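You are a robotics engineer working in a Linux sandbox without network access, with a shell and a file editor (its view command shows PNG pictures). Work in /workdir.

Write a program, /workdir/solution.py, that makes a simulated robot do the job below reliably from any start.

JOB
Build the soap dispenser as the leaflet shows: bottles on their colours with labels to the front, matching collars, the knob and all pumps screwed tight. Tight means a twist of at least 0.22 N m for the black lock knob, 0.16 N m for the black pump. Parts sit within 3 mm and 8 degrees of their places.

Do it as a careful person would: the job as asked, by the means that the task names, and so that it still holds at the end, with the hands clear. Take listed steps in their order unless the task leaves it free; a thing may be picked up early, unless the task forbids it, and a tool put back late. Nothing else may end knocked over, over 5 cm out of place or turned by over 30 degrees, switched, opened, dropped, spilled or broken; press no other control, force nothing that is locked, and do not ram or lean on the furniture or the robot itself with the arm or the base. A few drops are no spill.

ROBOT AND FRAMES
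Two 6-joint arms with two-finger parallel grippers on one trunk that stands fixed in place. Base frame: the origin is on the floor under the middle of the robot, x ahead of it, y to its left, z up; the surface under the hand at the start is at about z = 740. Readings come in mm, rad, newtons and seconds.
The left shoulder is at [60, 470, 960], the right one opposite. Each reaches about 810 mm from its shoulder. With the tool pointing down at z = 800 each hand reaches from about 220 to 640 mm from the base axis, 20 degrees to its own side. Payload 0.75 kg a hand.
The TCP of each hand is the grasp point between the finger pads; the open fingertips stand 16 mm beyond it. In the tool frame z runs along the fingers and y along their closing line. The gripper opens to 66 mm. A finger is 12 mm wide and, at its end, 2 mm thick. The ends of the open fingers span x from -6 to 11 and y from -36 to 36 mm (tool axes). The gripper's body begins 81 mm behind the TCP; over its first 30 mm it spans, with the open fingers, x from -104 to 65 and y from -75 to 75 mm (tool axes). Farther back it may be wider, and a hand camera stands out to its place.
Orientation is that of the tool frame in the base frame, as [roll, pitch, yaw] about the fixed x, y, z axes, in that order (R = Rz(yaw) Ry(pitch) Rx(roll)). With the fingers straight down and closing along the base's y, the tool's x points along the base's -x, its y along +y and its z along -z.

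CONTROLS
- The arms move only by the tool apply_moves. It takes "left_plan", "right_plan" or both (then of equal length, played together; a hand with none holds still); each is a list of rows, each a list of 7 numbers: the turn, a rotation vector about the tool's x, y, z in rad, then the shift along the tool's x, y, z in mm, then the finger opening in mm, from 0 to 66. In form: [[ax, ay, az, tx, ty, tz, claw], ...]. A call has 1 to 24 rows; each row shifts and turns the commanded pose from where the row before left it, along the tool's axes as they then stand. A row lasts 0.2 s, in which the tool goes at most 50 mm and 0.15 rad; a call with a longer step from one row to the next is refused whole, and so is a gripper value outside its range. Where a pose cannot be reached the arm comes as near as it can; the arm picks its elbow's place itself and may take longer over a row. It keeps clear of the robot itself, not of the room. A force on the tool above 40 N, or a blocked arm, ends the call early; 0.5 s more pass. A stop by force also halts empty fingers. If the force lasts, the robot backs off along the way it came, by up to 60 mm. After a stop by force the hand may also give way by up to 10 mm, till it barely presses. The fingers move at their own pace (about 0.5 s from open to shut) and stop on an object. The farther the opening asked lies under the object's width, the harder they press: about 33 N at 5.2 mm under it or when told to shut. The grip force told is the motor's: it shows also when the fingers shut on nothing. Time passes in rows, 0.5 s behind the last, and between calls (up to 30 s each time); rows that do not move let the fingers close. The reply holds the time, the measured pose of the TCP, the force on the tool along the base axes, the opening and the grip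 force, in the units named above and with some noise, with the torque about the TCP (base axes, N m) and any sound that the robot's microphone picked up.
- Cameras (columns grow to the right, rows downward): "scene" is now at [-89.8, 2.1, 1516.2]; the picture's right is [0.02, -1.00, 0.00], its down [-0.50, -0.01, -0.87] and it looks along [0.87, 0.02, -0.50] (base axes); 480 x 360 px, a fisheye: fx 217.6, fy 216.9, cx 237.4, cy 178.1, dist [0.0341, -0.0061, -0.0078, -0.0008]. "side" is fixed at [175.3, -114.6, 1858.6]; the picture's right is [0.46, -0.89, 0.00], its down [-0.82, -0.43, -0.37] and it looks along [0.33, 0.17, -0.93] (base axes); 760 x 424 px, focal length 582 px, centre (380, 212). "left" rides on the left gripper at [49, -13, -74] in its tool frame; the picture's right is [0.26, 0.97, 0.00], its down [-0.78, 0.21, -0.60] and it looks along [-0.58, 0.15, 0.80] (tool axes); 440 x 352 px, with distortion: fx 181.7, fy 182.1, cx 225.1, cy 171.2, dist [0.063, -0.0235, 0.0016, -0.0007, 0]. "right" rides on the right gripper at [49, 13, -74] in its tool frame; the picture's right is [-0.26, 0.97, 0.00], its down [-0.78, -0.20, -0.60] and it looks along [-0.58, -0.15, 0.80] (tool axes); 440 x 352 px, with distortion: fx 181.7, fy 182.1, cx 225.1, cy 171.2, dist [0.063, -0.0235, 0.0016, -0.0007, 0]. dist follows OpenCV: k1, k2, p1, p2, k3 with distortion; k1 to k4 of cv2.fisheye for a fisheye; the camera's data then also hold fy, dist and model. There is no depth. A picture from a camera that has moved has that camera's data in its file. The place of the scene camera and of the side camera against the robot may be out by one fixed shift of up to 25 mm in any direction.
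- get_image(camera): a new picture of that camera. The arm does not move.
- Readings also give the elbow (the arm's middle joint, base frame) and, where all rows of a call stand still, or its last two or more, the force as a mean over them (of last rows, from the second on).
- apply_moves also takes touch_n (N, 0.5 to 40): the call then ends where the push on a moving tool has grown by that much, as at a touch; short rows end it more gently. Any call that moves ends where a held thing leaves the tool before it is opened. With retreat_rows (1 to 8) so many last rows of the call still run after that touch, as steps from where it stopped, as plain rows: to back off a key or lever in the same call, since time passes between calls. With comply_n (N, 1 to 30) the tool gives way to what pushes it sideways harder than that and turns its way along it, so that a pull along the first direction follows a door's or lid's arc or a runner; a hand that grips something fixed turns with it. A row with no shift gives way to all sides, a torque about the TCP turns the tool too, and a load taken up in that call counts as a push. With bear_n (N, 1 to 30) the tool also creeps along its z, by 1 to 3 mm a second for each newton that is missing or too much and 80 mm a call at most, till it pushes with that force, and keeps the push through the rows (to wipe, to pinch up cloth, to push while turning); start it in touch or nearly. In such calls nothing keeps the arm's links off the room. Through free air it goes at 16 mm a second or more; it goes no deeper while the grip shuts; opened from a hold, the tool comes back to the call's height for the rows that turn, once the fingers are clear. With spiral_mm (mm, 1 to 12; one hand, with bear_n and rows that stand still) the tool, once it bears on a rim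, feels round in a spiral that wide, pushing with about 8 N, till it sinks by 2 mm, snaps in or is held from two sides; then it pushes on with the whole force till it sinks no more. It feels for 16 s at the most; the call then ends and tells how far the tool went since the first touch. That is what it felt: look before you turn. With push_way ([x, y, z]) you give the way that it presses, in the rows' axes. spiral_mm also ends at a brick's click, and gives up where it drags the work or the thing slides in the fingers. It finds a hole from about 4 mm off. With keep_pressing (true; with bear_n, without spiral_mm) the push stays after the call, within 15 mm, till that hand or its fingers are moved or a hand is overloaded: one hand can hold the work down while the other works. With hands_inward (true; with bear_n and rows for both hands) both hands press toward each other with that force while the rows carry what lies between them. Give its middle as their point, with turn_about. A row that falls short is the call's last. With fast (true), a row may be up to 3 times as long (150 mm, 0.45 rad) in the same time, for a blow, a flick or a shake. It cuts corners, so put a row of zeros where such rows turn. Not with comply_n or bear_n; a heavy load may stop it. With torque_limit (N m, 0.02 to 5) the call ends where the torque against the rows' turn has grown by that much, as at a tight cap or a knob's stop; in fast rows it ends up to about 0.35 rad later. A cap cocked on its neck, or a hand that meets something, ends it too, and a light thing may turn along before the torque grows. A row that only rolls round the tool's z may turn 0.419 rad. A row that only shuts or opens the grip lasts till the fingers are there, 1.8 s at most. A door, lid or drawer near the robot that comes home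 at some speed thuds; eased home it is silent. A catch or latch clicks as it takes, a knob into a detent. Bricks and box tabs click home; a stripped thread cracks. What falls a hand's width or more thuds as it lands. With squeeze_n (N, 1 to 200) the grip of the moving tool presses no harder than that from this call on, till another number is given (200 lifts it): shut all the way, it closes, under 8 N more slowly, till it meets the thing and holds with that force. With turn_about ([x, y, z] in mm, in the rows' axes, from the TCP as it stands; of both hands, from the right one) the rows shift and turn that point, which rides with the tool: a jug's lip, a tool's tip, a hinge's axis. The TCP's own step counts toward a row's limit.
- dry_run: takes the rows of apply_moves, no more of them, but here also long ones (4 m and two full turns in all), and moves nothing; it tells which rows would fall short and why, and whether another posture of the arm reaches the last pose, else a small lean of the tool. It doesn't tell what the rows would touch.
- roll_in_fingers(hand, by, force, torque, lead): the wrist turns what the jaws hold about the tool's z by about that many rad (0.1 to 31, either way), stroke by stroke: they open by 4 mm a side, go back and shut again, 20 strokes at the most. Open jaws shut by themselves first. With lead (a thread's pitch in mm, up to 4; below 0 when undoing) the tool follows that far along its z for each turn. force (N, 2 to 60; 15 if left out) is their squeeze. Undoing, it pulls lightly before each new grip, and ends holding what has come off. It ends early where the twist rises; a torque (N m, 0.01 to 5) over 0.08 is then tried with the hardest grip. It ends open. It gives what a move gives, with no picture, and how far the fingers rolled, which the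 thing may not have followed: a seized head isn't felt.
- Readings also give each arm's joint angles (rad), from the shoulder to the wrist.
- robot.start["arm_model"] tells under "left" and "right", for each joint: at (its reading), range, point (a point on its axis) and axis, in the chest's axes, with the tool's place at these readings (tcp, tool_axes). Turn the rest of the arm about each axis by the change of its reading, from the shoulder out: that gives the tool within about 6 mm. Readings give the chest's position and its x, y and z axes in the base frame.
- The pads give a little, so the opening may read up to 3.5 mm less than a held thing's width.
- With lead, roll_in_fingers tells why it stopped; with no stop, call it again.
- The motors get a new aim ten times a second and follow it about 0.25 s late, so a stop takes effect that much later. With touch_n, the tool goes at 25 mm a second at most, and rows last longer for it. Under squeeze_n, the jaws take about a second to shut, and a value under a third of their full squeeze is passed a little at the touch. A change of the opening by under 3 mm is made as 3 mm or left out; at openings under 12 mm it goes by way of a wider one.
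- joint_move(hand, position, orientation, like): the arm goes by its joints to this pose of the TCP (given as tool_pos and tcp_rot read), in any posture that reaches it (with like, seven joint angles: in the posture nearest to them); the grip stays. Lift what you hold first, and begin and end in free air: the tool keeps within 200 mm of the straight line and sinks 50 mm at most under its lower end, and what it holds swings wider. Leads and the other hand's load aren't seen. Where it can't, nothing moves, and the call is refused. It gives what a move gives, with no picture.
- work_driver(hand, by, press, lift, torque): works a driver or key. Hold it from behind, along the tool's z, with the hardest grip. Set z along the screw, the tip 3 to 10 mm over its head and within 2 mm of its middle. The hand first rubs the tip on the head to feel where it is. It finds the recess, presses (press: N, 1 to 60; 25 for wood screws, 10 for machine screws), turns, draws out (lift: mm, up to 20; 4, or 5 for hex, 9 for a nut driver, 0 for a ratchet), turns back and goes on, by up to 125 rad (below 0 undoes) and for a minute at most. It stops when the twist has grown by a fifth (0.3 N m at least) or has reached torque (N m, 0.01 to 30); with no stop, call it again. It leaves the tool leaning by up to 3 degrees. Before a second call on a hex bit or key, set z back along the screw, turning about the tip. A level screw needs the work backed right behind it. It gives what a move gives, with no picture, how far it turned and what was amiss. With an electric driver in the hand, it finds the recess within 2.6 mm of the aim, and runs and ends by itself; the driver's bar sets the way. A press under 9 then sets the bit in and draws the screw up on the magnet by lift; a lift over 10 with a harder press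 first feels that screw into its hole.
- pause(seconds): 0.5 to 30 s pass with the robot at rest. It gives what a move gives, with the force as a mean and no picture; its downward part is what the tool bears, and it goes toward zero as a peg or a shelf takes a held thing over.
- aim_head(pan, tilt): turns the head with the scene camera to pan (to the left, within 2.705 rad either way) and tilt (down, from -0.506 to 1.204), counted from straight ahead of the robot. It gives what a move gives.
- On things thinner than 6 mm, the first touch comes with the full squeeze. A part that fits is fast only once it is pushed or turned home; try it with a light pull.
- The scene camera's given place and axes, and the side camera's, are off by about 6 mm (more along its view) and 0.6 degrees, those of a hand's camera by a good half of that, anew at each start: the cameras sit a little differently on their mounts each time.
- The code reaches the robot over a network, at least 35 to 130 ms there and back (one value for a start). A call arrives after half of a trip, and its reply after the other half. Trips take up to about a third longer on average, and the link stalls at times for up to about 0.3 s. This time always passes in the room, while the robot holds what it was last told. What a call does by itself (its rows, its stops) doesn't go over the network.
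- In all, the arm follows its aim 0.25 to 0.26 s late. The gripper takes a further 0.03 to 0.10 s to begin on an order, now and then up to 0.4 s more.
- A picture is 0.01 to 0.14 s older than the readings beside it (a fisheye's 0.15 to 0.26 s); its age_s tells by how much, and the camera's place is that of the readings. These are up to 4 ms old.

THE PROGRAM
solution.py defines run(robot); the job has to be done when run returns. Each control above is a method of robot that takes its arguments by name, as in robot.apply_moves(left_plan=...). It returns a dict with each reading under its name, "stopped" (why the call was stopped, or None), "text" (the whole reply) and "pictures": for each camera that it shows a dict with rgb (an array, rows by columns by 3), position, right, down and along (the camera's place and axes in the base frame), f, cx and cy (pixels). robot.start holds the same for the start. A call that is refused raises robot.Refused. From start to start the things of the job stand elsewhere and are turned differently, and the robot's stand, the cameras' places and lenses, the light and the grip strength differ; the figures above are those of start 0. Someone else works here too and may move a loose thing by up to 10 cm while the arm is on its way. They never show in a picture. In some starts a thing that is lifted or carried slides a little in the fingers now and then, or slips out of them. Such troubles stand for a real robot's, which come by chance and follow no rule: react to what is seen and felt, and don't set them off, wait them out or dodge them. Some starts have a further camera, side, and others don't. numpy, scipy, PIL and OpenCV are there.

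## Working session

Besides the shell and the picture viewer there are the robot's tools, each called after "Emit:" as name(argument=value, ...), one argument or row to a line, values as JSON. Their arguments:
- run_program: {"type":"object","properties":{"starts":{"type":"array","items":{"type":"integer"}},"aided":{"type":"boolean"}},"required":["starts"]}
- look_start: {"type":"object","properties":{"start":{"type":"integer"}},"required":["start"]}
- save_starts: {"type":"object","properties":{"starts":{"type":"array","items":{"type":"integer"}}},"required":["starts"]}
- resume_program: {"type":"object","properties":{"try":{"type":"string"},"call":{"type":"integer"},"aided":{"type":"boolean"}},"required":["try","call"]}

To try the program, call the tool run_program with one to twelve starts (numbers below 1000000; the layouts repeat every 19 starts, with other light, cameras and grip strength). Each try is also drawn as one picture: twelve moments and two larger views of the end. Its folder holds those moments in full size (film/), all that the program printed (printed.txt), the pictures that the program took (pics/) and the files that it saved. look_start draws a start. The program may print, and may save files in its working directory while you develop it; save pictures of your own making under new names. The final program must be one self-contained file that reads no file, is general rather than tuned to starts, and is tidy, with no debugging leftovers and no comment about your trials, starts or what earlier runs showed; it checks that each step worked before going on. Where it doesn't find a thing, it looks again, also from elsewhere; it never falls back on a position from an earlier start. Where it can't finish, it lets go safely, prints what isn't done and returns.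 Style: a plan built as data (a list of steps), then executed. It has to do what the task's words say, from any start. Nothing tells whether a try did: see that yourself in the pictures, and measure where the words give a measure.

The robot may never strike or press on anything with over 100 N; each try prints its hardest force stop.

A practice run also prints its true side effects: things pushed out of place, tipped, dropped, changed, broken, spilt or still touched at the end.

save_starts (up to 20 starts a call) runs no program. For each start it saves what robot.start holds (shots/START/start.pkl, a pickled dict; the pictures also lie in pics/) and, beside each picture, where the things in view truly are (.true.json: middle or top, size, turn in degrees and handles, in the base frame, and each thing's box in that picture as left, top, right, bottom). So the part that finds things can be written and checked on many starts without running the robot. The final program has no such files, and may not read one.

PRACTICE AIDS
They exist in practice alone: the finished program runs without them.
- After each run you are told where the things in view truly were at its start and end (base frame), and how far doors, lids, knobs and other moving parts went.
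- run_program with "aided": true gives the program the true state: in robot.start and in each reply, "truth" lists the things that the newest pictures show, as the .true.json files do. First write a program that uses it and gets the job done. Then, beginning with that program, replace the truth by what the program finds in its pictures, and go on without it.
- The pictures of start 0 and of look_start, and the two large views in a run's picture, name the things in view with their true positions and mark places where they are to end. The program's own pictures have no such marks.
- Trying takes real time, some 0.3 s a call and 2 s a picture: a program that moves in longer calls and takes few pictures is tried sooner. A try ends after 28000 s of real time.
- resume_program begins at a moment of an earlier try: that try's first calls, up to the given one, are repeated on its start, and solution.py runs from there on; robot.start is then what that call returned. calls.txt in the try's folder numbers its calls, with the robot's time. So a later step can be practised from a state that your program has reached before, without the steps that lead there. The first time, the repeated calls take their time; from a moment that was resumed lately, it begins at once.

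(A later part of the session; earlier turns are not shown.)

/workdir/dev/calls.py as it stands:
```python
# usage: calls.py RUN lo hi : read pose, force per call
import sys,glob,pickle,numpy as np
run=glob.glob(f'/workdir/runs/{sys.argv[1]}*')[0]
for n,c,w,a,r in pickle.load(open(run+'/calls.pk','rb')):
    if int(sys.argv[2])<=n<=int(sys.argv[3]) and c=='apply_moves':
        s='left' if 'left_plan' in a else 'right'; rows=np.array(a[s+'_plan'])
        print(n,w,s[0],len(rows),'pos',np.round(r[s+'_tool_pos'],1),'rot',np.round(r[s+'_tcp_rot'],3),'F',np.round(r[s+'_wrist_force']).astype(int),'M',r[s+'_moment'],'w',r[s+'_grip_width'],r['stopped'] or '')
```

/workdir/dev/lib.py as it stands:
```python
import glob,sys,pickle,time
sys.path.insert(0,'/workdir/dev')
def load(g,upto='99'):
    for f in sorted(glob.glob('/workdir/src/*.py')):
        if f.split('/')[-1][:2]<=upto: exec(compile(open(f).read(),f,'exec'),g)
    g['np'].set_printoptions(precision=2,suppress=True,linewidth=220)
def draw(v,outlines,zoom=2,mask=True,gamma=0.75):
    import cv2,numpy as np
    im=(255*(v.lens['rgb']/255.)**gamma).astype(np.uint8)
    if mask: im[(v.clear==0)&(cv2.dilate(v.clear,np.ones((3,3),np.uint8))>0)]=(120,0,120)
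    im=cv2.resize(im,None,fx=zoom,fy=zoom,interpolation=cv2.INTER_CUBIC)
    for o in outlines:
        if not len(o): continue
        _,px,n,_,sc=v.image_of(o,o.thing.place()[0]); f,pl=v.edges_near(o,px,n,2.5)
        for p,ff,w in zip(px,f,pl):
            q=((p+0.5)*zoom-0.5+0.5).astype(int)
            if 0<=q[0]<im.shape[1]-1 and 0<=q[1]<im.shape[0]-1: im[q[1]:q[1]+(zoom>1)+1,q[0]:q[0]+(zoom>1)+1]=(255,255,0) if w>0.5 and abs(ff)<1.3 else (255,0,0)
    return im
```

```bash
cd /workdir; cat src/80_steps.py src/90_run.py; cat dev/harness.py dev/mk.sh
```

```text
# ---------------------------------------------------------------- taking and putting

SURVEY_VIEWS = [("right", 470, -540, 0.0), ("right", 330, -300, 1.2), ("right", 500, -280, -0.6), ("right", 380, -70, 0.3),
                ("left", 300, 330, 0.6), ("left", 500, 300, -0.9), ("left", 340, 60, 1.2), ("left", 480, 60, 0.0)]
HOVER = 8.0
PECKS = 1.3 * np.array([[0, 0, 0], [0, 0, 0], [1, 0, 0], [-1, 0, 0], [0, 1, 0], [0, -1, 0]])


def survey(cell):
    """Finds every thing of the job, and with that the offsets of both arms."""
    cell.link.call("aim_head", pan=0.0, tilt=0.95)
    for arm in cell.arms.values():
        cell.park(arm)
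    cell.look_over()
    for side, x, y, yaw in SURVEY_VIEWS:
        cell.look_at(patch(x, y, 130), [side], cell.things, yaw=yaw, distances=(240, 310))
    for thing in cell.things:
        if thing.kind in LOOKOUTS and thing.kind != "leaflet":
            cell.seek(thing)
    feet = np.vstack([apply(thing.pose(), thing.shape.skin) for thing in cell.things if thing.kind in LOOKOUTS and thing.known])
    cell.ground = cv2.convexHull(feet[feet[:, 2] < TABLE + 20, :2].astype(np.float32))


def aim(cell, arm, goal, point, within):
    """Moves and looks by turns till a point of the tool hovers a short dip above a goal that follows the belief."""
    for _ in range(3):
        arm.settle(goal(), point, 4.0, HOVER, 4.0)
        cell.look(arm)
        off, turn = arm.miss(goal(), point)
        if off < 5 and turn < 0.03:
            break
    arm.settle(goal(), point, within, HOVER, 4.0)


def holds(arm, thing):
    return abs(arm.width() + 1 - CARRYING[thing.kind].width) < 4.5


def take(cell, thing, arm, grasp):
    handling, planned = CARRYING[thing.kind], thing.pose() @ grasp
    arm.claw = handling.opening
    cell.travel(arm, backed(planned, STANDOFF))
    if thing not in cell.look(arm):
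        thing.astray = True
        raise Trouble(f"the {thing.kind} is not where it was seen")
    distance, turn = apart(thing.pose() @ grasp, planned)
    if distance > 20 or turn > 0.25 or thing.shape is SHAPES[thing.kind] and thing.kind in LABELLED:
        raise Trouble(f"the {thing.kind} lies otherwise than planned")
    arm.go(backed(thing.pose() @ grasp, 8), 20.0)
    cell.look(arm)
    arm.settle(thing.pose() @ grasp, (0, 0, handling.depth), slack=1.5)
    arm.grip(0)
    if not holds(arm, thing):
        thing.doubt(thing.slack)
        raise Trouble(f"the fingers missed the {thing.kind}")
    for other in cell.things:
        if other.carrier is thing:
            other.put(other.pose(), SURE)
    rise = 110 if thing.carrier else 45
    aside = apply(inverse(arm.pose()) @ thing.pose(), handling.pinch)[1] * arm.pose()[:3, 1]
    thing.put(shifted(thing.pose(), -aside), GRIPPED, arm.hand)
    if not arm.go(within_reach(arm.side, lifted(arm.pose(), rise)), 15.0, free=False):
        raise Trouble(f"the {thing.kind} did not come up")
    cell.look(arm)


def lower(arm, point, rim):
    """Dips a point of the tool past the level of a rim, wiggling where the part catches; tells whether it got past."""
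    if arm.level(point) > rim - 2.5 and arm.dip(point, rim - 12) and arm.level(point) > rim - 2.5:
        q = arm.dipped(arm.joints(), point, rim - 10)
        goal, angles, radii = forward(arm.side, q), np.arange(24) * np.pi / 4, np.r_[np.linspace(1.5, 5, 22), 2.5, 0]
        circling = [spun(shifted(goal, radius * rz(angle)[:, 0]), apply(goal, point), 0.005 * radius * np.sin(0.6 * angle))
                    for angle, radius in zip(angles, radii)]
        arm.follow([arm.trimmed(q, pose, point) for pose in circling], free=False)
    return arm.level(point) < rim - 2.5


def put(cell, thing, move):
    """Lowers a held part past each rim onto its seat, and lets go of it."""
    arm, carrier, rims = move.arm, move.seats.carrier, move.seats.rims

    def seat():
        return carrier.pose() @ move.seat if carrier else move.seat

    def goal(height):
        return lifted(seat(), height) @ inverse(thing.pose()) @ arm.pose()

    def height():
        return thing.pose()[2, 3] - seat()[2, 3]

    def check_grip():
        if not holds(arm, thing):
            raise Trouble(f"the {thing.kind} slipped out of the fingers")

    cell.travel(arm, goal(max(rims, default=0) + 18))
    thing.doubt(0.5 * GRIPPED)
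    cell.look(arm)
    for rim in rims:
        for attempt, peck in enumerate(PECKS):
            check_grip()
            depth = (rims[-1] - rim) * (thing.kind == "pump")
            point = apply(inverse(arm.pose()) @ thing.pose(), (0, 0, depth))
            if attempt or height() > rim + 5:
                aim(cell, arm, lambda: shifted(goal(rim), peck), point, 1.5 if depth else 0.5)
            if lower(arm, point, seat()[2, 3] + rim + depth):
                break
            arm.dip(point, arm.level(point) + HOVER)
            thing.doubt(0.5 * GRIPPED)
        else:
            raise Trouble(f"the {thing.kind} catches on its way down")
    point = apply(inverse(arm.pose()), thing.pose()[:3, 3])
    if height() > 8:
        arm.go(goal(2), 5.0, free=False)
    if height() > 1:
        arm.dip(point, seat()[2, 3] - 7)
    if height() > 4.5:
        raise Trouble(f"the {thing.kind} does not go all the way down")
    check_grip()
    if carrier:
        thing.put(seat(), SET_DOWN, carrier)
        carrier.doubt(JOSTLED)
    else:
        thing.put(frame(rz(heading(thing.pose())), np.r_[thing.pose()[:2, 3], seat()[2, 3]]), 0.3 * STANDING)
    thing.slack = PERCHED if carrier else STANDING
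    arm.let_go(CARRYING[thing.kind].opening, 50)
    cell.confirm(thing, arm)


def seated(thing, seats):
    """Where a part lies on one of the seats, that seat turned as the part is; else None."""
    error = inverse(seats.carrier.pose() @ seats.poses[0]) @ thing.pose()
    turn = norm(turn_of(error[:3, :3])) if len(seats.poses) == 1 else np.arccos(min(error[2, 2], 1))
    if norm(error[:2, 3]) < 4.5 and abs(error[2, 3]) < 3.5 and turn < np.radians(6):
        return thing.pose() @ inverse(error) @ frame(rz(heading(error) * (len(seats.poses) > 1)))
    return None


def fit_part(cell, step):
    """Tells whether a part is in its place on the stand; if not, brings it there, or to a spare seat on its way."""
    stand, arms = cell.thing("stand"), list(cell.arms.values())
    yaws = [0.0] if step.kind in (*LABELLED, "plate") else np.arange(12) * np.pi / 6
    seats = Seats(stand, np.array([frame(rz(yaw), step.place) for yaw in yaws]), step.rims)

    def best_move(thing):
        scenery = cell.scenery(thing)
        return plan_move(arms, scenery, thing, seats, spare_seats(cell, thing))

    loose = [thing for thing in cell.things if thing.kind == step.kind and not thing.fixed]
    thing = min(loose, key=lambda thing: (not isinstance(thing.carrier, Calibration), thing.carrier is not stand, thing.astray, thing.carrier is None))
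    if not isinstance(thing.carrier, Calibration):
        cell.seek(thing)
        if thing.kind in LABELLED:
            cell.seek_label(thing)
        if seated(thing, seats) is not None:
            thing.put(seated(thing, seats), SEATED + TURNED * [0, 0, thing.kind == "pump", 0, 0, 0], stand)
            thing.fixed = stand.fixed = True
            return True
        move = best_move(thing)
        cell.tried = move.arm, thing.pose() @ move.grasp
        take(cell, thing, move.arm, move.grasp)
    move = best_move(thing)
    cell.tried = move.arm, (move.seats.carrier.pose() if move.seats.carrier else np.eye(4)) @ move.seat @ move.grasp
    put(cell, thing, move)
    return False


# ---------------------------------------------------------------- screwing

Thread = namedtuple("Thread", "pinch width pitch turn twist")  # height and width of the grip; mm a turn; rad and N m till tight
THREADS = {"knob": Thread(10.5, 28.0, 1.25, 39.0, 0.22), "pump": Thread(38.0, 23.0, 3.0, 12.7, 0.16)}
STROKE_LEANS = (0.0, 0.15, 0.3, 0.45, 0.6, 0.75, 0.9)


def screwing_pose(thing, yaw, lean):
    R = pointing(yaw, lean)
    return frame(R, thing.pose()[:3, 3] + (THREADS[thing.kind].pinch + 4 * lean) * UP - 11 * R[:, 2])


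def plan_strokes(cell, thing, opening):
    """The arm and the lean that allow the longest strokes, and the yaws at which these end and begin."""
    scenery, options = cell.scenery(thing), []
    for arm in cell.arms.values():
        yaws = np.arctan2(*(thing.pose()[:3, 3] - shoulder(arm.side))[[1, 0]]) + np.arange(-60, 61) * 0.05
        for lean in STROKE_LEANS:
            tools = np.array([screwing_pose(thing, yaw, lean) for yaw in yaws])
            costs = np.maximum(strain(arm, tools), crowding(scenery, tools, opening))
            bounds = np.flatnonzero(np.diff(np.r_[0, costs < 1.9, 0])).reshape(-1, 2)
            options += [((yaws[b - 1] - yaws[a]) * (1 - 0.3 * lean - 0.1 * arm.parked), arm, lean, yaws[a], yaws[b - 1]) for a, b in bounds]
    if not options or max(option[0] for option in options) < 0.2:
        raise Trouble(f"no hand can turn the {thing.kind}")
    return max(options, key=lambda option: option[0])[1:]


class Stroke:
    """A clockwise turn of a hand that grips a screwed part; an upright hand turns by its last joint alone."""

    def __init__(self, arm, centre, lean):
        self.arm, self.centre, self.lean = arm, centre, lean
        self.joints, self.start, self.asked = arm.joints(), arm.pose(), 0.0

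    def on(self, angle, pace, **options):
        count = int(abs(angle) / pace - 1e-6) + 1
        angles = self.asked + angle * np.arange(1, count + 1) / count
        self.asked += angle
        if self.lean:
            path = [joints_for(self.arm.side, within_reach(self.arm.side, spun(self.start, self.centre, -a))) for a in angles]
        else:
            path = [self.joints + np.r_[np.zeros(5), SIDE[self.arm.side] * a] for a in angles]
        free = self.arm.follow(path, free=False, **options)
        if not free:
            self.asked = self.made()
        return free

    def made(self):
        if self.lean:
            return self.asked + wrap(heading(self.start) - heading(self.arm.pose()) - self.asked)
        return SIDE[self.arm.side] * (self.arm.joints() - self.joints)[5]

    def twist(self):
        return self.arm.twist_about(self.centre)

    def wring(self, span, idle, needed):
        """Adds twist in small steps; tells whether it has come to more than is needed."""
        twists = []
        while self.asked < span and len(twists) < 12:
            self.on(0.03, 0.03)
            twists.append(self.twist() - idle)
            if twists[-1] > needed + 0.11 or len(twists) > 5 and min(twists[-4:]) > 1.05 * needed:
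                return True
        return False


def tighten(cell, step):
    """Screws the part at a place down, stroke by stroke, till it takes the twist."""
    stand, thread, spout = cell.thing("stand"), THREADS[step.kind], step.kind == "pump"
    place = apply(stand.pose(), step.place)
    thing = min((thing for thing in cell.things if thing.kind == step.kind and thing.fixed), key=lambda thing: norm(thing.pose()[:3, 3] - place))
    opening, idle = OPEN if spout else 50.0, []
    arm, lean, last, first = plan_strokes(cell, thing, opening)
    askew = np.clip((np.pi - first + last) / 2 + 0.2, 0.45, 1.1)
    pace, stopped_at = 0.12 if lean else 0.4, None
    for _ in range(int(3 * thread.turn / (first - last)) + 6):
        yaw = first - spout * max(0.0, (first - heading(thing.pose()) + np.pi / 2 + askew) % np.pi - 2 * askew)
        arm.claw = opening
        if stopped_at is None:
            cell.travel(arm, backed(screwing_pose(thing, yaw, lean), 45))
        else:
            Stroke(arm, thing.pose()[:3, 3], lean).on(stopped_at - yaw, pace)
        cell.look(arm)
        arm.settle(screwing_pose(thing, yaw, lean), (0, 0, 11))
        if abs(arm.grip(0) + 1 - thread.width) > 4.5:
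            raise Trouble(f"the fingers missed the {thing.kind}")
        stroke, span = Stroke(arm, thing.pose()[:3, 3], lean), yaw - last
        brisk = np.clip(thread.turn - 0.7 - thing.turned, 0, span)
        free = brisk < 0.05 or stroke.on(brisk, pace, torque_limit=1.3 * thread.twist)
        if free and brisk > 0.3:
            idle.append(stroke.twist())
        rest = max(np.median(idle), 0.0) if idle else 0.08
        while free and stroke.asked < span - 0.05 and stroke.twist() - rest < 0.7 * thread.twist:
            free = stroke.on(min(span - stroke.asked, 0.7), 0.06, torque_limit=thread.twist)
        tight = (not free or stroke.twist() - rest >= 0.7 * thread.twist) and stroke.wring(span + 0.1, rest, thread.twist)
        made = stroke.made()
        thing.turned, stopped_at = thing.turned + made, yaw - made
        turned_pose = spun(lifted(thing.pose(), -made * thread.pitch / (2 * np.pi)), thing.pose()[:3, 3], -made)
        thing.put(turned_pose, TURNED, stand)
        stand.doubt(JOSTLED)
        arm.let_go(opening, 50 if tight else 35 * spout)
        if tight:
            cell.look(arm)
            if thing.turned < 0.8 * thread.turn:
                raise Trouble(f"the {thing.kind} jams before it is down")
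            return True
        if thing.turned > 1.15 * thread.turn + 3:
            break
    raise Trouble(f"the {thing.kind} does not get tight")


# ---------------------------------------------------------------- the job

Step = namedtuple("Step", "action kind place rims words")
ATTEMPTS = 10


def build_plan(stand):
    """The leaflet's steps in its order; each arm starts with the pocket that is farthest from it."""
    rightward = sorted(COLOURS, key=lambda colour: -apply(stand.pose(), (POCKET_X[colour], 0, 0))[1])
    plan = [Step(fit_part, f"{colour} bottle", (POCKET_X[colour], POCKET_Y, FLOOR), (15,), f"stand the {colour} bottle on its colour")
            for colour in reversed(rightward)]
    plan += [Step(fit_part, "plate", (0, POCKET_Y, SHOULDERS), (27, 18), "lay the lock plate over the necks"),
             Step(fit_part, "knob", (0, POST_Y, STUD_TOP - 6), (6,), "set the lock knob on the post"),
             Step(tighten, "knob", (0, POST_Y, PLATE_TOP), (), "screw the lock knob tight")]
    plan += [Step(fit_part, f"{colour} collar", (POCKET_X[colour], POCKET_Y, PLATE_TOP), (23,), f"put the {colour} collar on its bottle")
             for colour in reversed(rightward)]
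    for colour in rightward:
        neck = (POCKET_X[colour], POCKET_Y, NECK_TOP - 8)
        plan += [Step(fit_part, "pump", neck, (102, 31, 8), f"set a pump into the {colour} bottle"),
                 Step(tighten, "pump", neck, (), f"screw the pump of the {colour} bottle tight")]
    return plan


def recover(cell):
    """After trouble: notes what has left the fingers, and takes the hand out of its tight spot."""
    if cell.tried:
        cell.tried[0].shunned.append(cell.tried[1])
    for arm in cell.arms.values():
        held = cell.held_by(arm)
        if held and holds(arm, held):
            for _ in range(2):
                bottom = apply(held.pose(), held.shape.skin)[:, 2].min()
                arm.go(within_reach(arm.side, lifted(arm.pose(), np.clip(TABLE + 155 - bottom, 5, 120))), 12.0, free=False)
                held.doubt(2 * GRIPPED)
                cell.look(arm)
            continue
        if held:
            held.put(frame(rz(heading(held.pose())), np.r_[held.pose()[:2, 3], TABLE]), STANDING)
            held.astray = True
        if not arm.parked:
            arm.let_go(arm.claw or min(arm.width() + 24, OPEN), 50 if arm.pose()[2, 3] < CRUISE + 30 else 0)


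def perform(cell, step):
    for _ in range(ATTEMPTS):
        cell.tried = None
        try:
            if step.action(cell, step):
                return
        except Trouble as trouble:
            print(f"While trying to {step.words}: {trouble}.")
            recover(cell)
    raise Trouble(f"it was not possible to {step.words}")


def finish(cell):
    """Sets down what a hand still holds, and takes both hands away."""
    for arm in cell.arms.values():
        held = cell.held_by(arm)
        if held:
            spare = spare_seats(cell, held)
            put(cell, held, plan_move([arm], cell.scenery(), held, spare, spare))
        cell.park(arm)


def run(robot):
    cell, plan = Cell(robot), None
    try:
        survey(cell)
        plan = build_plan(cell.thing("stand"))
        while plan:
            perform(cell, plan[0])
            plan.pop(0)
        print("The dispenser is built.")
    except (Trouble, robot.Refused) as trouble:
        print(f"Giving up: {trouble}. Not done:", "; ".join(step.words for step in plan) if plan else "the whole job")
    try:
        finish(cell)
    except (Trouble, robot.Refused) as trouble:
        print(f"The hands could not be cleared: {trouble}.")
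class _D: n=0; log=[]; truth=None; seen={}; pic=None; out=None; t=0
def _say(*a): print(f"#{_D.n} t{_D.t:.0f}",*a,file=_D.out,flush=True)
def _where(): return '>'.join(f.name for f in _tb.extract_stack() if f.name in('survey','take','put','aim','lower','tighten','recover','seek','seek_label','let_go','settle','travel','park','wring','on','grip','finish','dip','confirm'))
_call=Link.call
def _logged(s,c,**a):
    r=_call(s,c,**a); _D.n+=1; _D.t=r.get('t',_D.t)
    _D.log.append((_D.n,c,_where(),a,{k:v for k,v in r.items() if k not in('pictures','arm_model')}))
    if c=='get_image':
        _D.truth=r.get('truth'); _D.pic=r['pictures'][a['camera']]
        dump_state((_D.cell,a['camera'],_D.pic,_D.truth,[_D.cell.things.index(t) for t in getattr(_D,'seeking',())]),f'snaps/look{_D.n}.pk')
    if r.get('stopped') or 'out of reach' in r['text'] or 'heard' in r['text'] or 'sound' in r['text']:
        _say('   >>',_where(),' | '.join(l for l in r['text'].split('\n') if not l.startswith(('left_','right_','t:','chest','head','left joints','right joints','taken')))[:330])
    return r
Link.call=_logged
_observe,_fit0=observe,fit
def observe(view,things,belief):
    _D.seen=_observe(view,things,belief); return _D.seen
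_look=Cell.look
def _looked(s,arm,seeking=()):
    _D.seeking=seeking; known=[t for t in s.things if t.known and not t.astray]; t0=_tm.process_time(); r=_look(s,arm,seeking)
    new=[short(t.kind) for t in s.things if t.known and not t.astray and t not in known]
    _say('  look',arm.side[0],_where(),f'{_tm.process_time()-t0:.1f}s',('NEW '+' '.join(new)) if new else '',tell(s,_D.seen,_D.truth)); return r
Cell.look=_looked
_plan_move=plan_move
def plan_move(arms,scenery,thing,seats,spare):
    m=_plan_move(arms,scenery,thing,seats,spare)
    _say(f" plan {thing.kind} {m.arm.side} cost {m.cost:.1f} lean {np.arccos(min(1,-m.grasp[2,2]))*np.sign(-m.grasp[2,0]):.2f}",'' if m.seats is seats else f'via {m.seat[:2,3].round()}'); return m
_plan_strokes=plan_strokes
def plan_strokes(*a):
    o=_plan_strokes(*a); _say(f" strokes {o[0].side} lean {o[1]} span {o[3]-o[2]:.1f}"); return o
def _wrap(owner,name,text):
    f=owner[name] if isinstance(owner,dict) else getattr(owner,name)
    def g(*a,**k):
        n=_D.n; r=f(*a,**k); _say('   ',name,f'[{_D.n-n}]',text(r,*a,**k)); return r
    if isinstance(owner,dict): owner[name]=g
    else: setattr(owner,name,g)
_f=lambda v,d=1:'('+','.join(f'{x:.{d}f}' for x in v)+')'
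_wrap(Arm,'settle',lambda r,s,goal,point,*a,**k:f"{r} off {s.miss(goal,point)[0]:.1f} {1e3*s.miss(goal,point)[1]:.0f}mrad z {s.level(point)-apply(goal,point)[2]:.1f} q3 {s.read_joints()[2]:.2f}")
_wrap(Arm,'grip',lambda r,s,o:f"{o} -> {r} F{_f(s.reading('wrist_force'),0)} grip {s.reading('finger_force')}")
_lower=lower
def lower(arm,point,rim): _D.before=apply(forward(arm.side,arm.dipped(arm.joints(),point,rim)),point); return _lower(arm,point,rim)
_wrap(_G,'lower',lambda r,arm,point,rim:f"{r} {_f(apply(arm.pose(),point)-_D.before)} F{_f(arm.reading('wrist_force'),0)} w {arm.width()}")
def _placed(r,cell,thing,move):
    e=inverse((move.seats.carrier.pose() if move.seats.carrier else np.eye(4))@move.seat)@thing.pose()
    return f"off {_f(e[:3,3])} turn {_f(np.degrees(turn_of(e[:3,:3])))}"
_wrap(_G,'put',_placed)
_spout=note_spout
def note_spout(view,pump,sc):
    a=pump.pose(); _spout(view,pump,sc)
    if apart(a,pump.pose())[1]>0.01: _say(' SPOUT turned',np.degrees(apart(a,pump.pose())[1]).round())
_wrap(Stroke,'on',lambda r,s,angle,*a,**k:f"{r} {angle:.2f} made {s.made():.2f} twist {s.twist():.2f} lead {1e3*s.arm.lead()[5]:.0f} w {s.arm.width()}")
_recover=recover
def recover(cell):
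    import sys; _say(' TROUBLE',sys.exc_info()[1]); _recover(cell)
_perform,_survey,_build,_Cell,_run=perform,survey,build_plan,Cell,run
class _Stop(BaseException): pass
def perform(cell,step):
    k=_D.words.index(step.words); dump_state((cell,_D.n,k),f'snaps/step{k}.pk'); _say(f'STEP {k}',step.words)
    if k>=STOP_AT: raise _Stop
    _perform(cell,step)
    if step.action is tighten: _say(' turned',[round(t.turned,2) for t in cell.things if t.turned])
def build_plan(stand):
    plan=_build(stand); _D.words=[s.words for s in plan]; return plan[_D.first:]
def run(robot):
    _os.makedirs('snaps',exist_ok=True); _D.out=open('trace.txt','w'); _D.first=0
    if RESUME:
        _D.cell,_D.n,_D.first=load_state(RESUME); _D.cell.link.robot=robot; _D.cell.link.readings=robot.start; _G['survey']=lambda cell:None
    else: _D.cell=_Cell(robot)
    keep=_D.cell; _G['Cell']=type('Cell',(),{'__new__':lambda c,r:(_G.__setitem__('Cell',_Cell),keep)[1]})
    try: _run(robot)
    except _Stop: pass
    finally: _say('END'); _pk.dump(_D.log,open('calls.pk','wb'))
# usage: mk.sh [stop_at] [resume snapshot]
cd /workdir; { cat src/*.py dev/snap.py; echo "STOP_AT=${1:-99}; RESUME='${2:-}'"; cat dev/harness.py; } > solution.py; python3 -c "exec(open('solution.py').read())" && echo built
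```

```bash
cd /workdir; ls runs | tail -8; cat dev/show.py; cat dev/snap.py; cat dev/replay.py; cat dev/allfake.sh; cat dev/fake.py
```

```text
027_start0
027_start10
027_start2
027_start7
028_start10
028_start4
028_start5
028_start7
# usage: show.py RUN from_step to_step [names to keep in look lines]
import sys,re,glob
run=glob.glob(f'/workdir/runs/{sys.argv[1]}*')[0]; lo,hi=int(sys.argv[2]),int(sys.argv[3]); keep=sys.argv[4].split(',') if len(sys.argv)>4 else None
on=lo<0; n=0; mx=int(sys.argv[5]) if len(sys.argv)>5 else 90
for l in open(run+'/trace.txt'):
    m=re.search(r'STEP (\d+)',l)
    if m: on=lo<=int(m[1])<=hi
    if not on: continue
    l=l.rstrip()
    if ' look ' in l:
        if keep is None or keep==['']: continue
        m=re.match(r'(.*? [\d.]+s )(.*)',l); parts=[p.strip() for p in m[2].split('  ') if p.strip()]
        l=m[1]+'  '.join(p for p in parts if any(p.lstrip('^').startswith(k) for k in keep) or p.startswith('NEW') or '!' in p)
    print(re.sub(r'(?<=\S) {3,}',' ',l)[:230]); n+=1
    if n>=mx: break


# ---- development harness
import pickle as _pk, io as _io, time as _tm, traceback as _tb, os as _os
_G=globals()
_NAMES={'dispenser stand':'stand','orange shampoo bottle':'orange bottle','green conditioner bottle':'green bottle','blue shower gel bottle':'blue bottle','lock plate':'plate','black lock knob':'knob','black pump':'pump','oak plate rest':'rest','oak pump rack':'rack'}
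def _table():
    t={k:v for k,v in _G.items() if isinstance(v,type) and not k.startswith('_') and k not in('Rotation',)}
    t.update({'S'+k:v for k,v in SHAPES.items()}); t.update({'L'+k:v for k,v in LABELLED.items()}); return t
View.__getstate__=lambda s:{k:v for k,v in s.__dict__.items() if k not in('light','contrast','likeness','lens')}|{'lens':{k:v for k,v in s.lens.items() if k!='rgb'}}
Link.__getstate__=lambda s:{'readings':{k:v for k,v in s.readings.items() if k not in('pictures','truth')}}
def dump_state(obj,path):
    ids={id(v):k for k,v in _table().items()}
    class P(_pk.Pickler):
        def persistent_id(s,o): return ids.get(id(o))
    with open(path,'wb') as f: P(f).dump(obj)
def load_state(path):
    t=_table()
    class U(_pk.Unpickler):
        def persistent_load(s,k): return t[k]
    return U(open(path,'rb')).load()
def short(k): return k[:2]+k.split()[-1][:2] if ' ' in k else k[:4]
def centre_of(t):
    off={'plate':[0,21.5,2],'pump':[0,-9,-25],'stand':[0,0,64],'rack':[0,0,54],'leaflet':[0,0,132],'knob':[0,0,9],'rest':[0,0,7]}.get(t.kind,[0,0,63.5 if 'bottle' in t.kind else 4.5])
    return apply(t.pose(),off)
def error_of(t,truth):
    c=centre_of(t); ts=[x for x in truth if _NAMES.get(x['name'],x['name'])==t.kind]
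    if not ts: return None
    x=min(ts,key=lambda x:norm(x['centre']-c)); per={'rack':180,'knob':1e-9}.get(t.kind,1e-9 if 'collar' in t.kind else 90 if 'bottle' in t.kind and len(t.shape.solids)==3 else 360)
    return c-x['centre'],((np.degrees(heading(t.pose()))-x['yaw']+per/2)%per-per/2)*(x['tilt']<20),x
def tell(cell,seen,truth):
    out=[]
    for t,(m,n) in seen.items():
        e=error_of(t,truth) if truth else None; tilt=np.degrees(np.arccos(min(1,t.pose()[2,2])))
        s=f"{'^' if isinstance(t.carrier,Calibration) else ''}{short(t.kind)}{'!' if t.astray else ''} {m:.2f}/{n}"
        if e: s+=f" ({e[0][0]:.0f},{e[0][1]:.0f},{e[0][2]:.0f}|{e[1]:.0f}"+(f" t{tilt:.0f}:{e[2]['tilt']}" if max(tilt,e[2]['tilt'])>1.5 else '')+')'
        out.append(s)
    return '  '.join(out)
# helpers: replay a saved look
import os; os.environ['OMP_NUM_THREADS']=os.environ['OPENBLAS_NUM_THREADS']='1'
from lib import *; load(globals(),'99'); exec(open('/workdir/dev/snap.py').read())
class Still:
    def __init__(s,cam,pic): s.r={'pictures':{cam:pic}}
    def get_image(s,camera): return s.r
def replay(run,n):
    d=glob.glob(f'/workdir/runs/{run}*')[0]; cell,cam,pic,truth,seek=load_state(f'{d}/snaps/look{n}.pk')
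    cell.link.robot=Still(cam,pic); return cell,cam,pic,truth,[cell.things[k] for k in seek]
def shot(cell,view,zoom=2,things=None):
    sc=Scenery(cell.things); view.refresh()
    return draw(view,[view.trace(t,sc) for t in things or cell.things if t.known and len(t.shape.edges) and t.kind!='leaflet'],zoom)
def relook(run,n,zoom=2,before=False):
    cell,cam,pic,truth,seek=replay(run,n); arm=cell.arms[cam]; keep={}; g=globals(); O=g['observe']
    def ob(view,things,belief):
        keep['view']=view
        if before: keep['before']=shot(cell,view,zoom)
        keep['seen']=O(view,things,belief); return keep['seen']
    g['observe']=ob
    try: t=time.time(); cell.look(arm,seek); dt=time.time()-t
    finally: g['observe']=O
    print(run,n,f'{dt:.1f}s',tell(cell,keep['seen'],truth))
    return cell,keep
def save(ims,cols=2,name='/tmp/v.png',width=1300):
    h,w=ims[0].shape[:2]; ims=ims+[np.zeros_like(ims[0])]*(-len(ims)%cols)
    im=np.vstack([np.hstack(ims[k:k+cols]) for k in range(0,len(ims),cols)])
    if im.shape[1]>width: im=cv2.resize(im,None,fx=width/im.shape[1],fy=width/im.shape[1],interpolation=cv2.INTER_AREA)
    cv2.imwrite(name,im[...,::-1])
if __name__=='__main__':
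    ims=[]
    for a in sys.argv[1:]:
        run,n=a.split(':'); cell,k=relook(run,int(n)); ims.append(shot(cell,k['view']))
    save(ims,min(2,len(ims)))
cd /workdir/dev; timeout 550 python3 fake.py "${1:-list(range(19))}[::2]" > /tmp/a.txt 2>&1 & timeout 550 python3 fake.py "${1:-list(range(19))}[1::2]" > /tmp/b.txt 2>&1; wait; cat /tmp/a.txt /tmp/b.txt | grep -a -v "is built" | uniq -c | sed 's/Not done.*//; s/^ *1 //' | cut -c1-420
# kinematic check of planning and step logic on the true layouts, without physics or pictures
import os; os.environ['OMP_NUM_THREADS']=os.environ['OPENBLAS_NUM_THREADS']='1'
from lib import *; load(globals(),'99')
from layouts import layout
NAMES={'dispenser stand':'stand','orange shampoo bottle':'orange bottle','green conditioner bottle':'green bottle','blue shower gel bottle':'blue bottle','lock plate':'plate','black lock knob':'knob','black pump':'pump','oak plate rest':'rest','oak pump rack':'rack'}
def true_pose(t):
    k=NAMES.get(t['name'],t['name']); R=rz(np.radians(t['yaw'])); c=np.array(t['centre'],float)
    off={'plate':[0,21.5,2],'pump':[0,-9,-25]}.get(k,[0,0,t['size'][2]/2])
    return k,frame(R,c-R@off)
class Fake:
    class Refused(Exception): pass
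    def __init__(s,n):
        s.start=pickle.load(open(f'/workdir/shots/{n}/start.pkl','rb')); s.r=dict(s.start); s.t=0; s.calls=0; s.pics=0; s.cell=None; s.plan=0; s.room=9
    def aim_head(s,**k): return s.r
    def apply_moves(s,left_plan=None,right_plan=None,**o):
        side='left' if left_plan else 'right'; rows=left_plan or right_plan; r=s.r=dict(s.r); a=s.cell.arms[side]; T=a.command.copy()
        assert len(rows)<=24; told=False
        for row in rows:
            roll=norm(np.array(row[3:6]))<1e-9 and norm(np.array(row[:2]))<1e-9
            assert norm(np.array(row[3:6]))<=50 and norm(np.array(row[:3]))<=(0.419 if roll else 0.15),row
            T=T@nudge(np.array(row[:6])); q=joints_for(side,T); room=np.minimum(q-JOINT_LOW,JOINT_HIGH-q)
            if room.min()<-0.02 and not told:
                told=True; import traceback; print('    LIMIT',side,q,[f.name for f in traceback.extract_stack()[4:-3]])
        s.t+=0.2*len(rows)+0.6; s.calls+=1
        r[side+'_tool_pos']=T[:3,3]; r[side+'_tcp_rot']=Rotation.from_matrix(T[:3,:3]).as_euler('xyz'); r['text']=''; r['stopped']=None
        r[side+'_grip_width']=rows[-1][6] or s.width; r[side+'_wrist_force']=[0,0,0]
        r[side+'_moment']=[0,0,0]
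        return r
def world(n):
    out=[]
    for name,ts in layout(n).items():
        for t in ts:
            k,T=true_pose(t)
            if k in SHAPES: out.append((k,T,t))
    return out
WORLD=pickle.load(open('/workdir/dev/worlds.pkl','rb')) if os.path.exists('/workdir/dev/worlds.pkl') else {}
def one(n,verbose=True):
    rb=Fake(n); cell=Cell(rb); rb.cell=cell; cell.belief.state[:]=0
    for a in cell.arms.values(): a.slide*=0
    Arm.learn_friction=lambda s,b:None
    for k,T,inrack in sorted(WORLD[n],key=lambda e:e[0]!='rack'):
        t=next(t for t in cell.things if t.kind==k and not t.known); t.put(T,STANDING,cell.thing('rack') if inrack else None)
        if k in LABELLED: t.shape=LABELLED[k]
    def look(arm,seeking=()): rb.pics+=1; rb.t+=0.15; return cell.things
    cell.look=look; cell.look_over=lambda:None
    g=globals(); log=[]
    def pm(arms,scenery,thing,seats,spare):
        t=time.time(); m=PM(arms,scenery,thing,seats,spare); rb.width=CARRYING[thing.kind].width
        if not isinstance(thing.carrier,Calibration):
            lean=np.arccos(-m.grasp[2,2])*np.sign(-m.grasp[2,0])
            log.append(f"{thing.kind[:2]}{thing.kind.split()[-1][:2] if ' ' in thing.kind else ''}:{m.arm.side[0].upper()}{m.cost:.1f}/{lean:.1f}{'*' if m.seats is not seats else ''}")
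        rb.plan=max(getattr(rb,'plan',0),time.time()-t)
        return m
    def ps(cell,thing,opening):
        o=PS(cell,thing,opening); log.append(f"[{o[0].side[0].upper()} lean {o[1]} span {o[3]-o[2]:.1f}]"); rb.width=THREADS[thing.kind].width
        Stroke.twist=lambda s:max(0,thing.turned+s.made()-THREADS[thing.kind].turn)*2
        return o
    g['plan_move'],g['plan_strokes'],g['Cell']=pm,ps,lambda robot:cell
    try: run(rb)
    finally: g['plan_move'],g['plan_strokes'],g['Cell']=PM,PS,CELL
    print(n,' '.join(log),f'| t {rb.t:.0f} calls {rb.calls} pics {rb.pics} plan {rb.plan:.1f}s',flush=True)
PM,PS,CELL=plan_move,plan_strokes,Cell
if __name__=='__main__':
    for n in eval(sys.argv[1]): one(n)
```

```bash
cd /workdir; python3 dev/show.py 028_start4 3 4 plat 80
```

```text
#115 t210 STEP 3 lay the lock plate over the necks
#115 t210  plan plate left cost 12.1 lean 0.20 via [209.  -6.]
#118 t219 look l take 0.2s plat 0.81/179 (5,2,-0|-0)
#120 t221 look l take 0.2s plat 0.92/146 (5,2,0|-0)
#124 t224 settle [4] True off 0.7 1mrad z 1.3 q3 1.27
#125 t226 grip [1] 0 -> 31.6 F(4,-8,0) grip 24.0
#127 t227 look l take 0.4s ^plat 0.40/85 (-1,3,10|-0 t2:24)
#127 t227  plan plate left cost 11.9 lean 0.25 via [209.  -6.]
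#129 t230 look l put 0.3s ^plat 0.66/103 (2,3,6|-2 t7:17)
#133 t235 grip [1] 52 -> 52.6 F(-2,5,0) grip 0.0
#135 t237 look l put>confirm 0.2s plat 0.87/145 (4,2,0|-2)
#135 t237 put [8] off (0.5,4.5,-0.0) turn (-0.0,-0.0,0.5)
#135 t237  plan plate right cost 5.2 lean 0.10
#140 t250 look r take 0.3s plat 0.99/248 (4,1,0|-0)
#142 t252 look r take 0.4s plat 0.96/167 (4,1,0|-0)
#144 t254 settle [2] True off 0.4 4mrad z 0.2 q3 1.42
#145 t255 grip [1] 0 -> 31.6 F(2,5,1) grip 24.3
#147 t257 look r take 0.3s ^plat 0.84/151 (4,2,0|1 t9:14)
#147 t257  TROUBLE no hand can bring the plate to its place
#149 t261 look r recover>recover 0.5s ^plat 0.85/170 (5,2,-1|0 t18:19)
#151 t263 look r recover>recover 0.6s ^plat 0.88/168 (5,2,-1|0 t19:19)
#151 t263  TROUBLE no hand can bring the plate to its place
#153 t264 look r recover>recover 0.5s ^plat 0.89/163 (4,2,-1|0 t19:19)
#155 t266 look r recover>recover 0.6s ^plat 0.88/163 (5,2,-1|0 t18:18)
#155 t266  TROUBLE no hand can bring the plate to its place
#157 t268 look r recover>recover 0.4s ^plat 0.88/161 (4,2,-1|0 t18:18)
#159 t269 look r recover>recover 0.5s ^plat 0.88/161 (4,2,-0|0 t18:18)
#159 t269  TROUBLE no hand can bring the plate to its place
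#161 t271 look r recover>recover 0.5s ^plat 0.87/160 (5,3,-1|0 t18:18)
#163 t272 look r recover>recover 0.5s ^plat 0.86/161 (5,2,-1|-0 t18:18)
#163 t272  TROUBLE no hand can bring the plate to its place
#165 t274 look r recover>recover 0.5s ^plat 0.86/157 (4,2,-1|-0 t18:18)
#167 t275 look r recover>recover 0.4s ^plat 0.85/155 (5,3,-1|-0 t18:18)
#167 t275  TROUBLE no hand can bring the plate to its place
#169 t277 look r recover>recover 0.5s ^plat 0.84/158 (5,2,-0|-0 t18:18)
#171 t278 look r recover>recover 0.5s ^plat 0.85/158 (4,2,-0|-0 t18:18)
#171 t278  TROUBLE no hand can bring the plate to its place
#173 t280 look r recover>recover 0.6s ^plat 0.81/160 (5,2,-0|-0 t18:18)
#175 t282 look r recover>recover 0.6s ^plat 0.83/161 (5,2,-1|-0 t18:18)
#175 t282  TROUBLE no hand can bring the plate to its place
#177 t283 look r recover>recover 0.5s ^plat 0.84/163 (5,2,-1|-0 t17:18)
#179 t285 look r recover>recover 0.5s ^plat 0.87/165 (5,2,-0|-0 t17:18)
#179 t285  TROUBLE no hand can bring the plate to its place
#181 t287 look r recover>recover 0.6s ^plat 0.87/168 (5,2,-0|-0 t17:18)
#183 t288 look r recover>recover 0.5s ^plat 0.86/170 (4,2,-1|-0 t18:18)
#183 t288  plan plate right cost 4.4 lean -0.24
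#183 t288 END
```

```bash
cd /workdir; for r in 028_start10 028_start5 028_start7 026_start2 026_start0 026_start5 026_start10 027_start0 027_start2 025_start4 025_start0 025_start8 025_start9; do echo == $r; python3 dev/show.py $r 3 3 plat 80 | grep -E "plan|grip \[1\] 0|\^plat|TROUB|lower|put \[" | head -12 | cut -c1-120; done
```

```text
== 028_start10
#112 t230  plan plate right cost 1.2 lean 0.40
#123 t248 grip [1] 0 -> 31.5 F(2,3,-0) grip 23.0
#125 t250 look r take 0.3s ^plat 0.79/105 (5,3,-2|1)
#125 t250  plan plate right cost 0.1 lean 0.40
#127 t253 look r put 1.0s ^plat 0.74/117 (5,6,-1|1)
#129 t255 look r put>aim 0.8s ^plat 0.72/119 (4,6,-0|0)
#131 t258 lower [1] True (-0.5,-0.8,-11.7) F(-4,-4,-0) w 31.5
#131 t258 lower [0] True (-0.3,-0.3,-2.7) F(-4,-4,-0) w 31.5
#137 t264 put [12] off (0.0,0.6,1.0) turn (-0.1,-0.3,0.4)
== 028_start5
#99 t190  plan plate right cost 1.3 lean 0.30
#108 t206 grip [1] 0 -> 31.2 F(2,4,1) grip 33.5
#110 t208 look r take 0.2s ^plat 0.76/104 (5,-2,-0|-0)
#110 t208  plan plate right cost 0.1 lean 0.31
#112 t211 look r put 0.9s ^plat 0.70/120 (7,-4,-0|-1)
#115 t214 look r put>aim 0.9s ^plat 0.68/121 (6,-4,-2|-0)
#121 t220 lower [1] True (-0.1,-0.8,-10.9) F(-3,-3,-1) w 31.2
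#122 t221 lower [1] True (-1.0,-1.2,-11.2) F(-7,-9,-0) w 31.2
#131 t234 put [21] off (0.4,0.0,0.7) turn (0.1,-0.5,-0.9)
== 028_start7
#121 t233  plan plate right cost 1.2 lean 0.40
#130 t252 grip [1] 0 -> 31.7 F(-2,-7,-0) grip 24.2
#132 t253 look r take 0.5s ^plat 0.65/101 (-5,3,-2|0)
#132 t253  plan plate right cost 0.1 lean 0.40
#134 t257 look r put 0.8s ^plat 0.70/121 (-4,2,1|0)
#136 t259 look r put>aim 0.9s ^plat 0.73/126 (-4,3,-0|-0)
#143 t267 lower [1] True (-1.3,-2.0,-6.6) F(-3,-2,0) w 31.7
#144 t268 lower [1] True (-0.7,-0.9,-4.4) F(-2,-4,1) w 31.7
#156 t288  TROUBLE the plate is not where it should be
== 026_start2
#97 t210  plan plate right cost 1.8 lean 0.10
#107 t229 grip [1] 0 -> 29.8 F(-1,-1,2) grip 32.8
#109 t230 look r take 0.5s ^plat 0.85/104 (-4,-0,-0|-0)
#109 t230  plan plate right cost 0.1 lean 0.11
#111 t234 look r put 1.0s ^plat 0.97/106 (-4,-1,-1|-0)
#115 t238 look r put>aim 0.9s ^plat 0.93/105 (-4,-2,-1|-0)
#117 t241 lower [1] True depth 11.8 moved (0.9,0.4,-11.4) F(1,0,1) w 29.8
#122 t247 put [13] off (0.3,0.9,0.0) turn (-0.3,-0.0,-0.0)
== 026_start0
== 026_start5
#102 t192  plan plate right cost 1.3 lean 0.30
#109 t208 grip [1] 0 -> 31.2 F(-3,-6,3) grip 33.4
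#111 t210 look r take 0.2s ^plat 0.79/103 (6,-1,0|-0 t2:1)
#111 t210  plan plate right cost 0.2 lean 0.31
#113 t213 look r put 0.7s ^plat 0.70/118 (7,-2,-0|-0)
#116 t216 look r put>aim 0.7s ^plat 0.64/121 (6,-3,-0|-0)
#122 t226 lower [2] True depth 12.1 moved (0.1,-0.9,-13.2) F(-5,-4,-0) w 31.2
#123 t228  TROUBLE the plate does not go all the way down
#124 t229  plan plate right cost 2.2 lean 0.29
#126 t231 look r put 0.8s ^plat 0.12/118 (8,-4,0|-0 t0:20)
#129 t234 look r put>aim 1.2s ^plat 0.24/119 (8,-2,-2|-2 t0:16)
#130 t236 lower [1] True depth 11.5 moved (1.1,-0.3,-8.9) F(0,2,3) w 28.5
== 026_start10
#106 t225  plan plate right cost 1.2 lean 0.40
#114 t241 grip [1] 0 -> 31.3 F(-3,-3,3) grip 22.5
#116 t243 look r take 0.2s ^plat 0.74/105 (3,4,-1|1)
#116 t243  plan plate right cost 0.1 lean 0.39
#118 t246 look r put 0.8s ^plat 0.76/118 (4,6,-0|1 t2:2)
#120 t248 look r put>aim 0.7s ^plat 0.74/123 (5,4,-5|1 t2:1)
#122 t249 look r put>aim 0.8s ^plat 0.65/122 (5,4,-5|1 t1:2)
#124 t253 lower [1] True depth 13.4 moved (1.0,-0.2,-16.9) F(0,0,2) w 31.5
#129 t258  TROUBLE the plate is not where it was put
#137 t276  plan plate right cost 1.4 lean -0.30
#146 t288 grip [1] 0 -> 31.5 F(6,8,0) grip 23.3
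#148 t290 look r take 0.4s ^plat 0.85/74 (7,3,2|1)
== 027_start0
== 027_start2
== 025_start4
== 025_start0
== 025_start8
== 025_start9
```

```bash
cd /workdir/dev; python3 replay.py 028_start4:120 028_start4:127 028_start4:142 028_start4:147 | cut -c1-300; python3 calls.py 028_start4 119 128
```

```text
028_start4 120 0.2s plat 0.92/146 (5,2,0|-0)
028_start4 127 0.5s ^plat 0.40/85 (-1,3,10|-0 t2:24)
028_start4 142 0.4s grbo 0.72/109 (4,2,0|1)  blbo 0.51/38 (4,2,0|-0)  stan 0.63/70 (2,4,-0|0)  plat 0.96/167 (4,1,0|-0)  orbo 0.98/55 (3,5,0|7)
028_start4 147 0.3s grbo 0.75/175 (4,2,0|1)  blbo 0.40/34 (4,2,0|-0)  stan 0.64/37 (2,4,-0|0)  ^plat 0.84/151 (4,2,0|1 t9:14)  knob 1.00/20 (4,2,0|-0)
119 take l 6 pos [240.7  -3.5 770.5] rot [-3.14   0.253  0.147] F [ 2 -1  3] M [0.16, 0.05, -0.04] w 53.0 
121 take>settle l 1 pos [235.3  -2.8 765. ] rot [-3.127  0.256  0.148] F [-1  3  1] M [0.0, -0.05, -0.01] w 53.0 
122 take>settle l 1 pos [239.6  -2.3 764. ] rot [-3.133  0.26   0.149] F [-1  0  1] M [0.17, 0.06, -0.12] w 53.0 
123 take>settle l 1 pos [235.7  -1.3 767.8] rot [-3.121  0.253  0.145] F [ 1 -2 -4] M [-0.11, -0.14, 0.06] w 53.0 
124 take>settle l 1 pos [236.9  -4.6 768. ] rot [-3.138  0.256  0.145] F [ 0 -2 -2] M [0.14, 0.04, -0.03] w 53.0 
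125 take>grip l 1 pos [237.5  -6.  768.4] rot [3.136 0.255 0.143] F [ 4 -8  0] M [0.27, 0.08, -0.12] w 31.6 
126 take l 5 pos [235.9  -4.1 809.2] rot [3.138 0.262 0.138] F [ 0 -1 -7] M [-0.15, -0.13, 0.05] w 31.6 
128 put>travel l 4 pos [252.9  -5.5 790.5] rot [3.133 0.303 0.181] F [-4  6  1] M [0.26, 0.14, -0.07] w 31.6 
```

View /tmp/v.png

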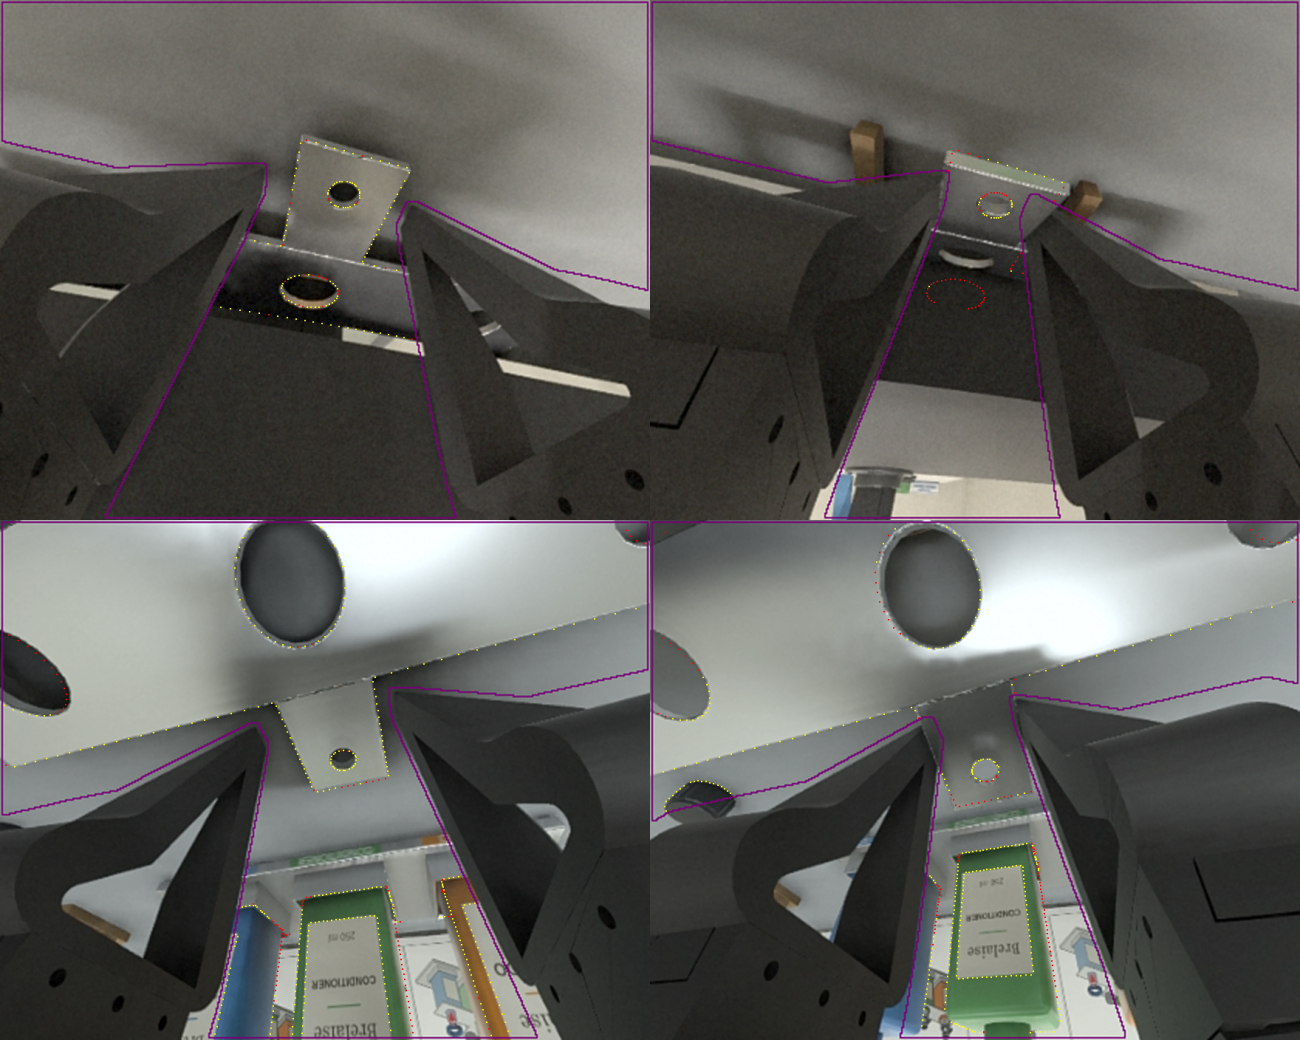

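```bash
cd /workdir; grep -n -i "plate" dev/e[1-5].py dev/exp_knob.py dev/explib.py | cut -c1-220 | head -30; python3 dev/show.py 028_start4 0 2 orbo,grbo,blbo 80 | grep -E "\^|plan|grip \[1\] 0" | sed -E 's/ [a-z]{4} [0-9.]+\/[0-9]+ \([^)]*\)//g' | cut -c1-150; for r in 009 010 011 012 013 014 015 016 017 019 020 021 022 023; do echo $r $(grep -i -c plate runs/${r}_start4/printed.txt); done
```

```text
dev/e1.py:16:        L=T('lock plate')
dev/e1.py:18:            x.go('right',R,[L[0]+d[0],L[1]+d[1],d[2]]); x.pic('right','plate')
dev/e3.py:15:        for R,p in [(rz(.5)@DOWN,[300,-80,930]),(rz(1.57)@DOWN,[230,-60,930]),(rz(1.57)@DOWN,[230,-60,860]),(rz(2.2)@DOWN,[245,-30,850]),(rz(2.2)@DOWN,[245,-30,930])]: go(h,R,p,'plate')
#21 t91  plan blue bottle left cost 3.8 lean 0.00 via [280. 120.]
#28 t101 grip [1] 0 -> 23.0 F(4,-2,-0) grip 23.6
#30 t102 look l take 0.2s  ^blbo 0.89/108 (5,4,-0|0)
#30 t102  plan blue bottle left cost 3.8 lean 0.02 via [560. 300.]
#32 t107 look l put 0.2s  ^blbo 0.98/108 (5,2,-0|-0)
#37 t112  plan blue bottle left cost 0.6 lean 0.60
#47 t126 grip [1] 0 -> 22.6 F(1,-0,-0) grip 23.8
#49 t128 look l take 0.3s ^blbo 0.73/135 (5,3,0|1)
#49 t128  plan blue bottle left cost 0.1 lean 0.61
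#52 t135 look l put 0.2s ^blbo 0.87/137 (4,2,1|0)
#55 t137 look l put>aim 0.2s ^blbo 0.90/137 (5,3,1|1)
#63 t150  plan green bottle left cost 0.2 lean 0.20
#72 t159 grip [1] 0 -> 23.0 F(1,-1,-1) grip 24.7
#74 t161 look l take 0.2s ^grbo 0.90/181 (4,2,0|1)
#74 t161  plan green bottle left cost 0.0 lean 0.21
#76 t165 look l put 0.2s ^grbo 0.90/181 (4,3,0|-0) 
#78 t166 look l put>aim 0.6s ^grbo 0.82/165 (4,2,1|0) 
#92 t183  plan orange bottle left cost 0.1 lean 0.00
#99 t192 grip [1] 0 -> 23.0 F(0,-0,0) grip 24.3
#101 t194 look l take 0.2s ^orbo 0.77/155 (5,3,-0|0)
#101 t194  plan orange bottle left cost 0.0 lean -0.02
#103 t198 look l put 1.0s ^orbo 0.74/168 (5,2,1|-1 t2:1) 
#105 t200 look l put>aim 0.7s ^orbo 0.76/167 (5,2,2|-0) 
009 0
010 0
011 0
012 5
013 9
014 23
015 12
016 0
017 1
019 0
020 0
021 0
022 0
023 0
```

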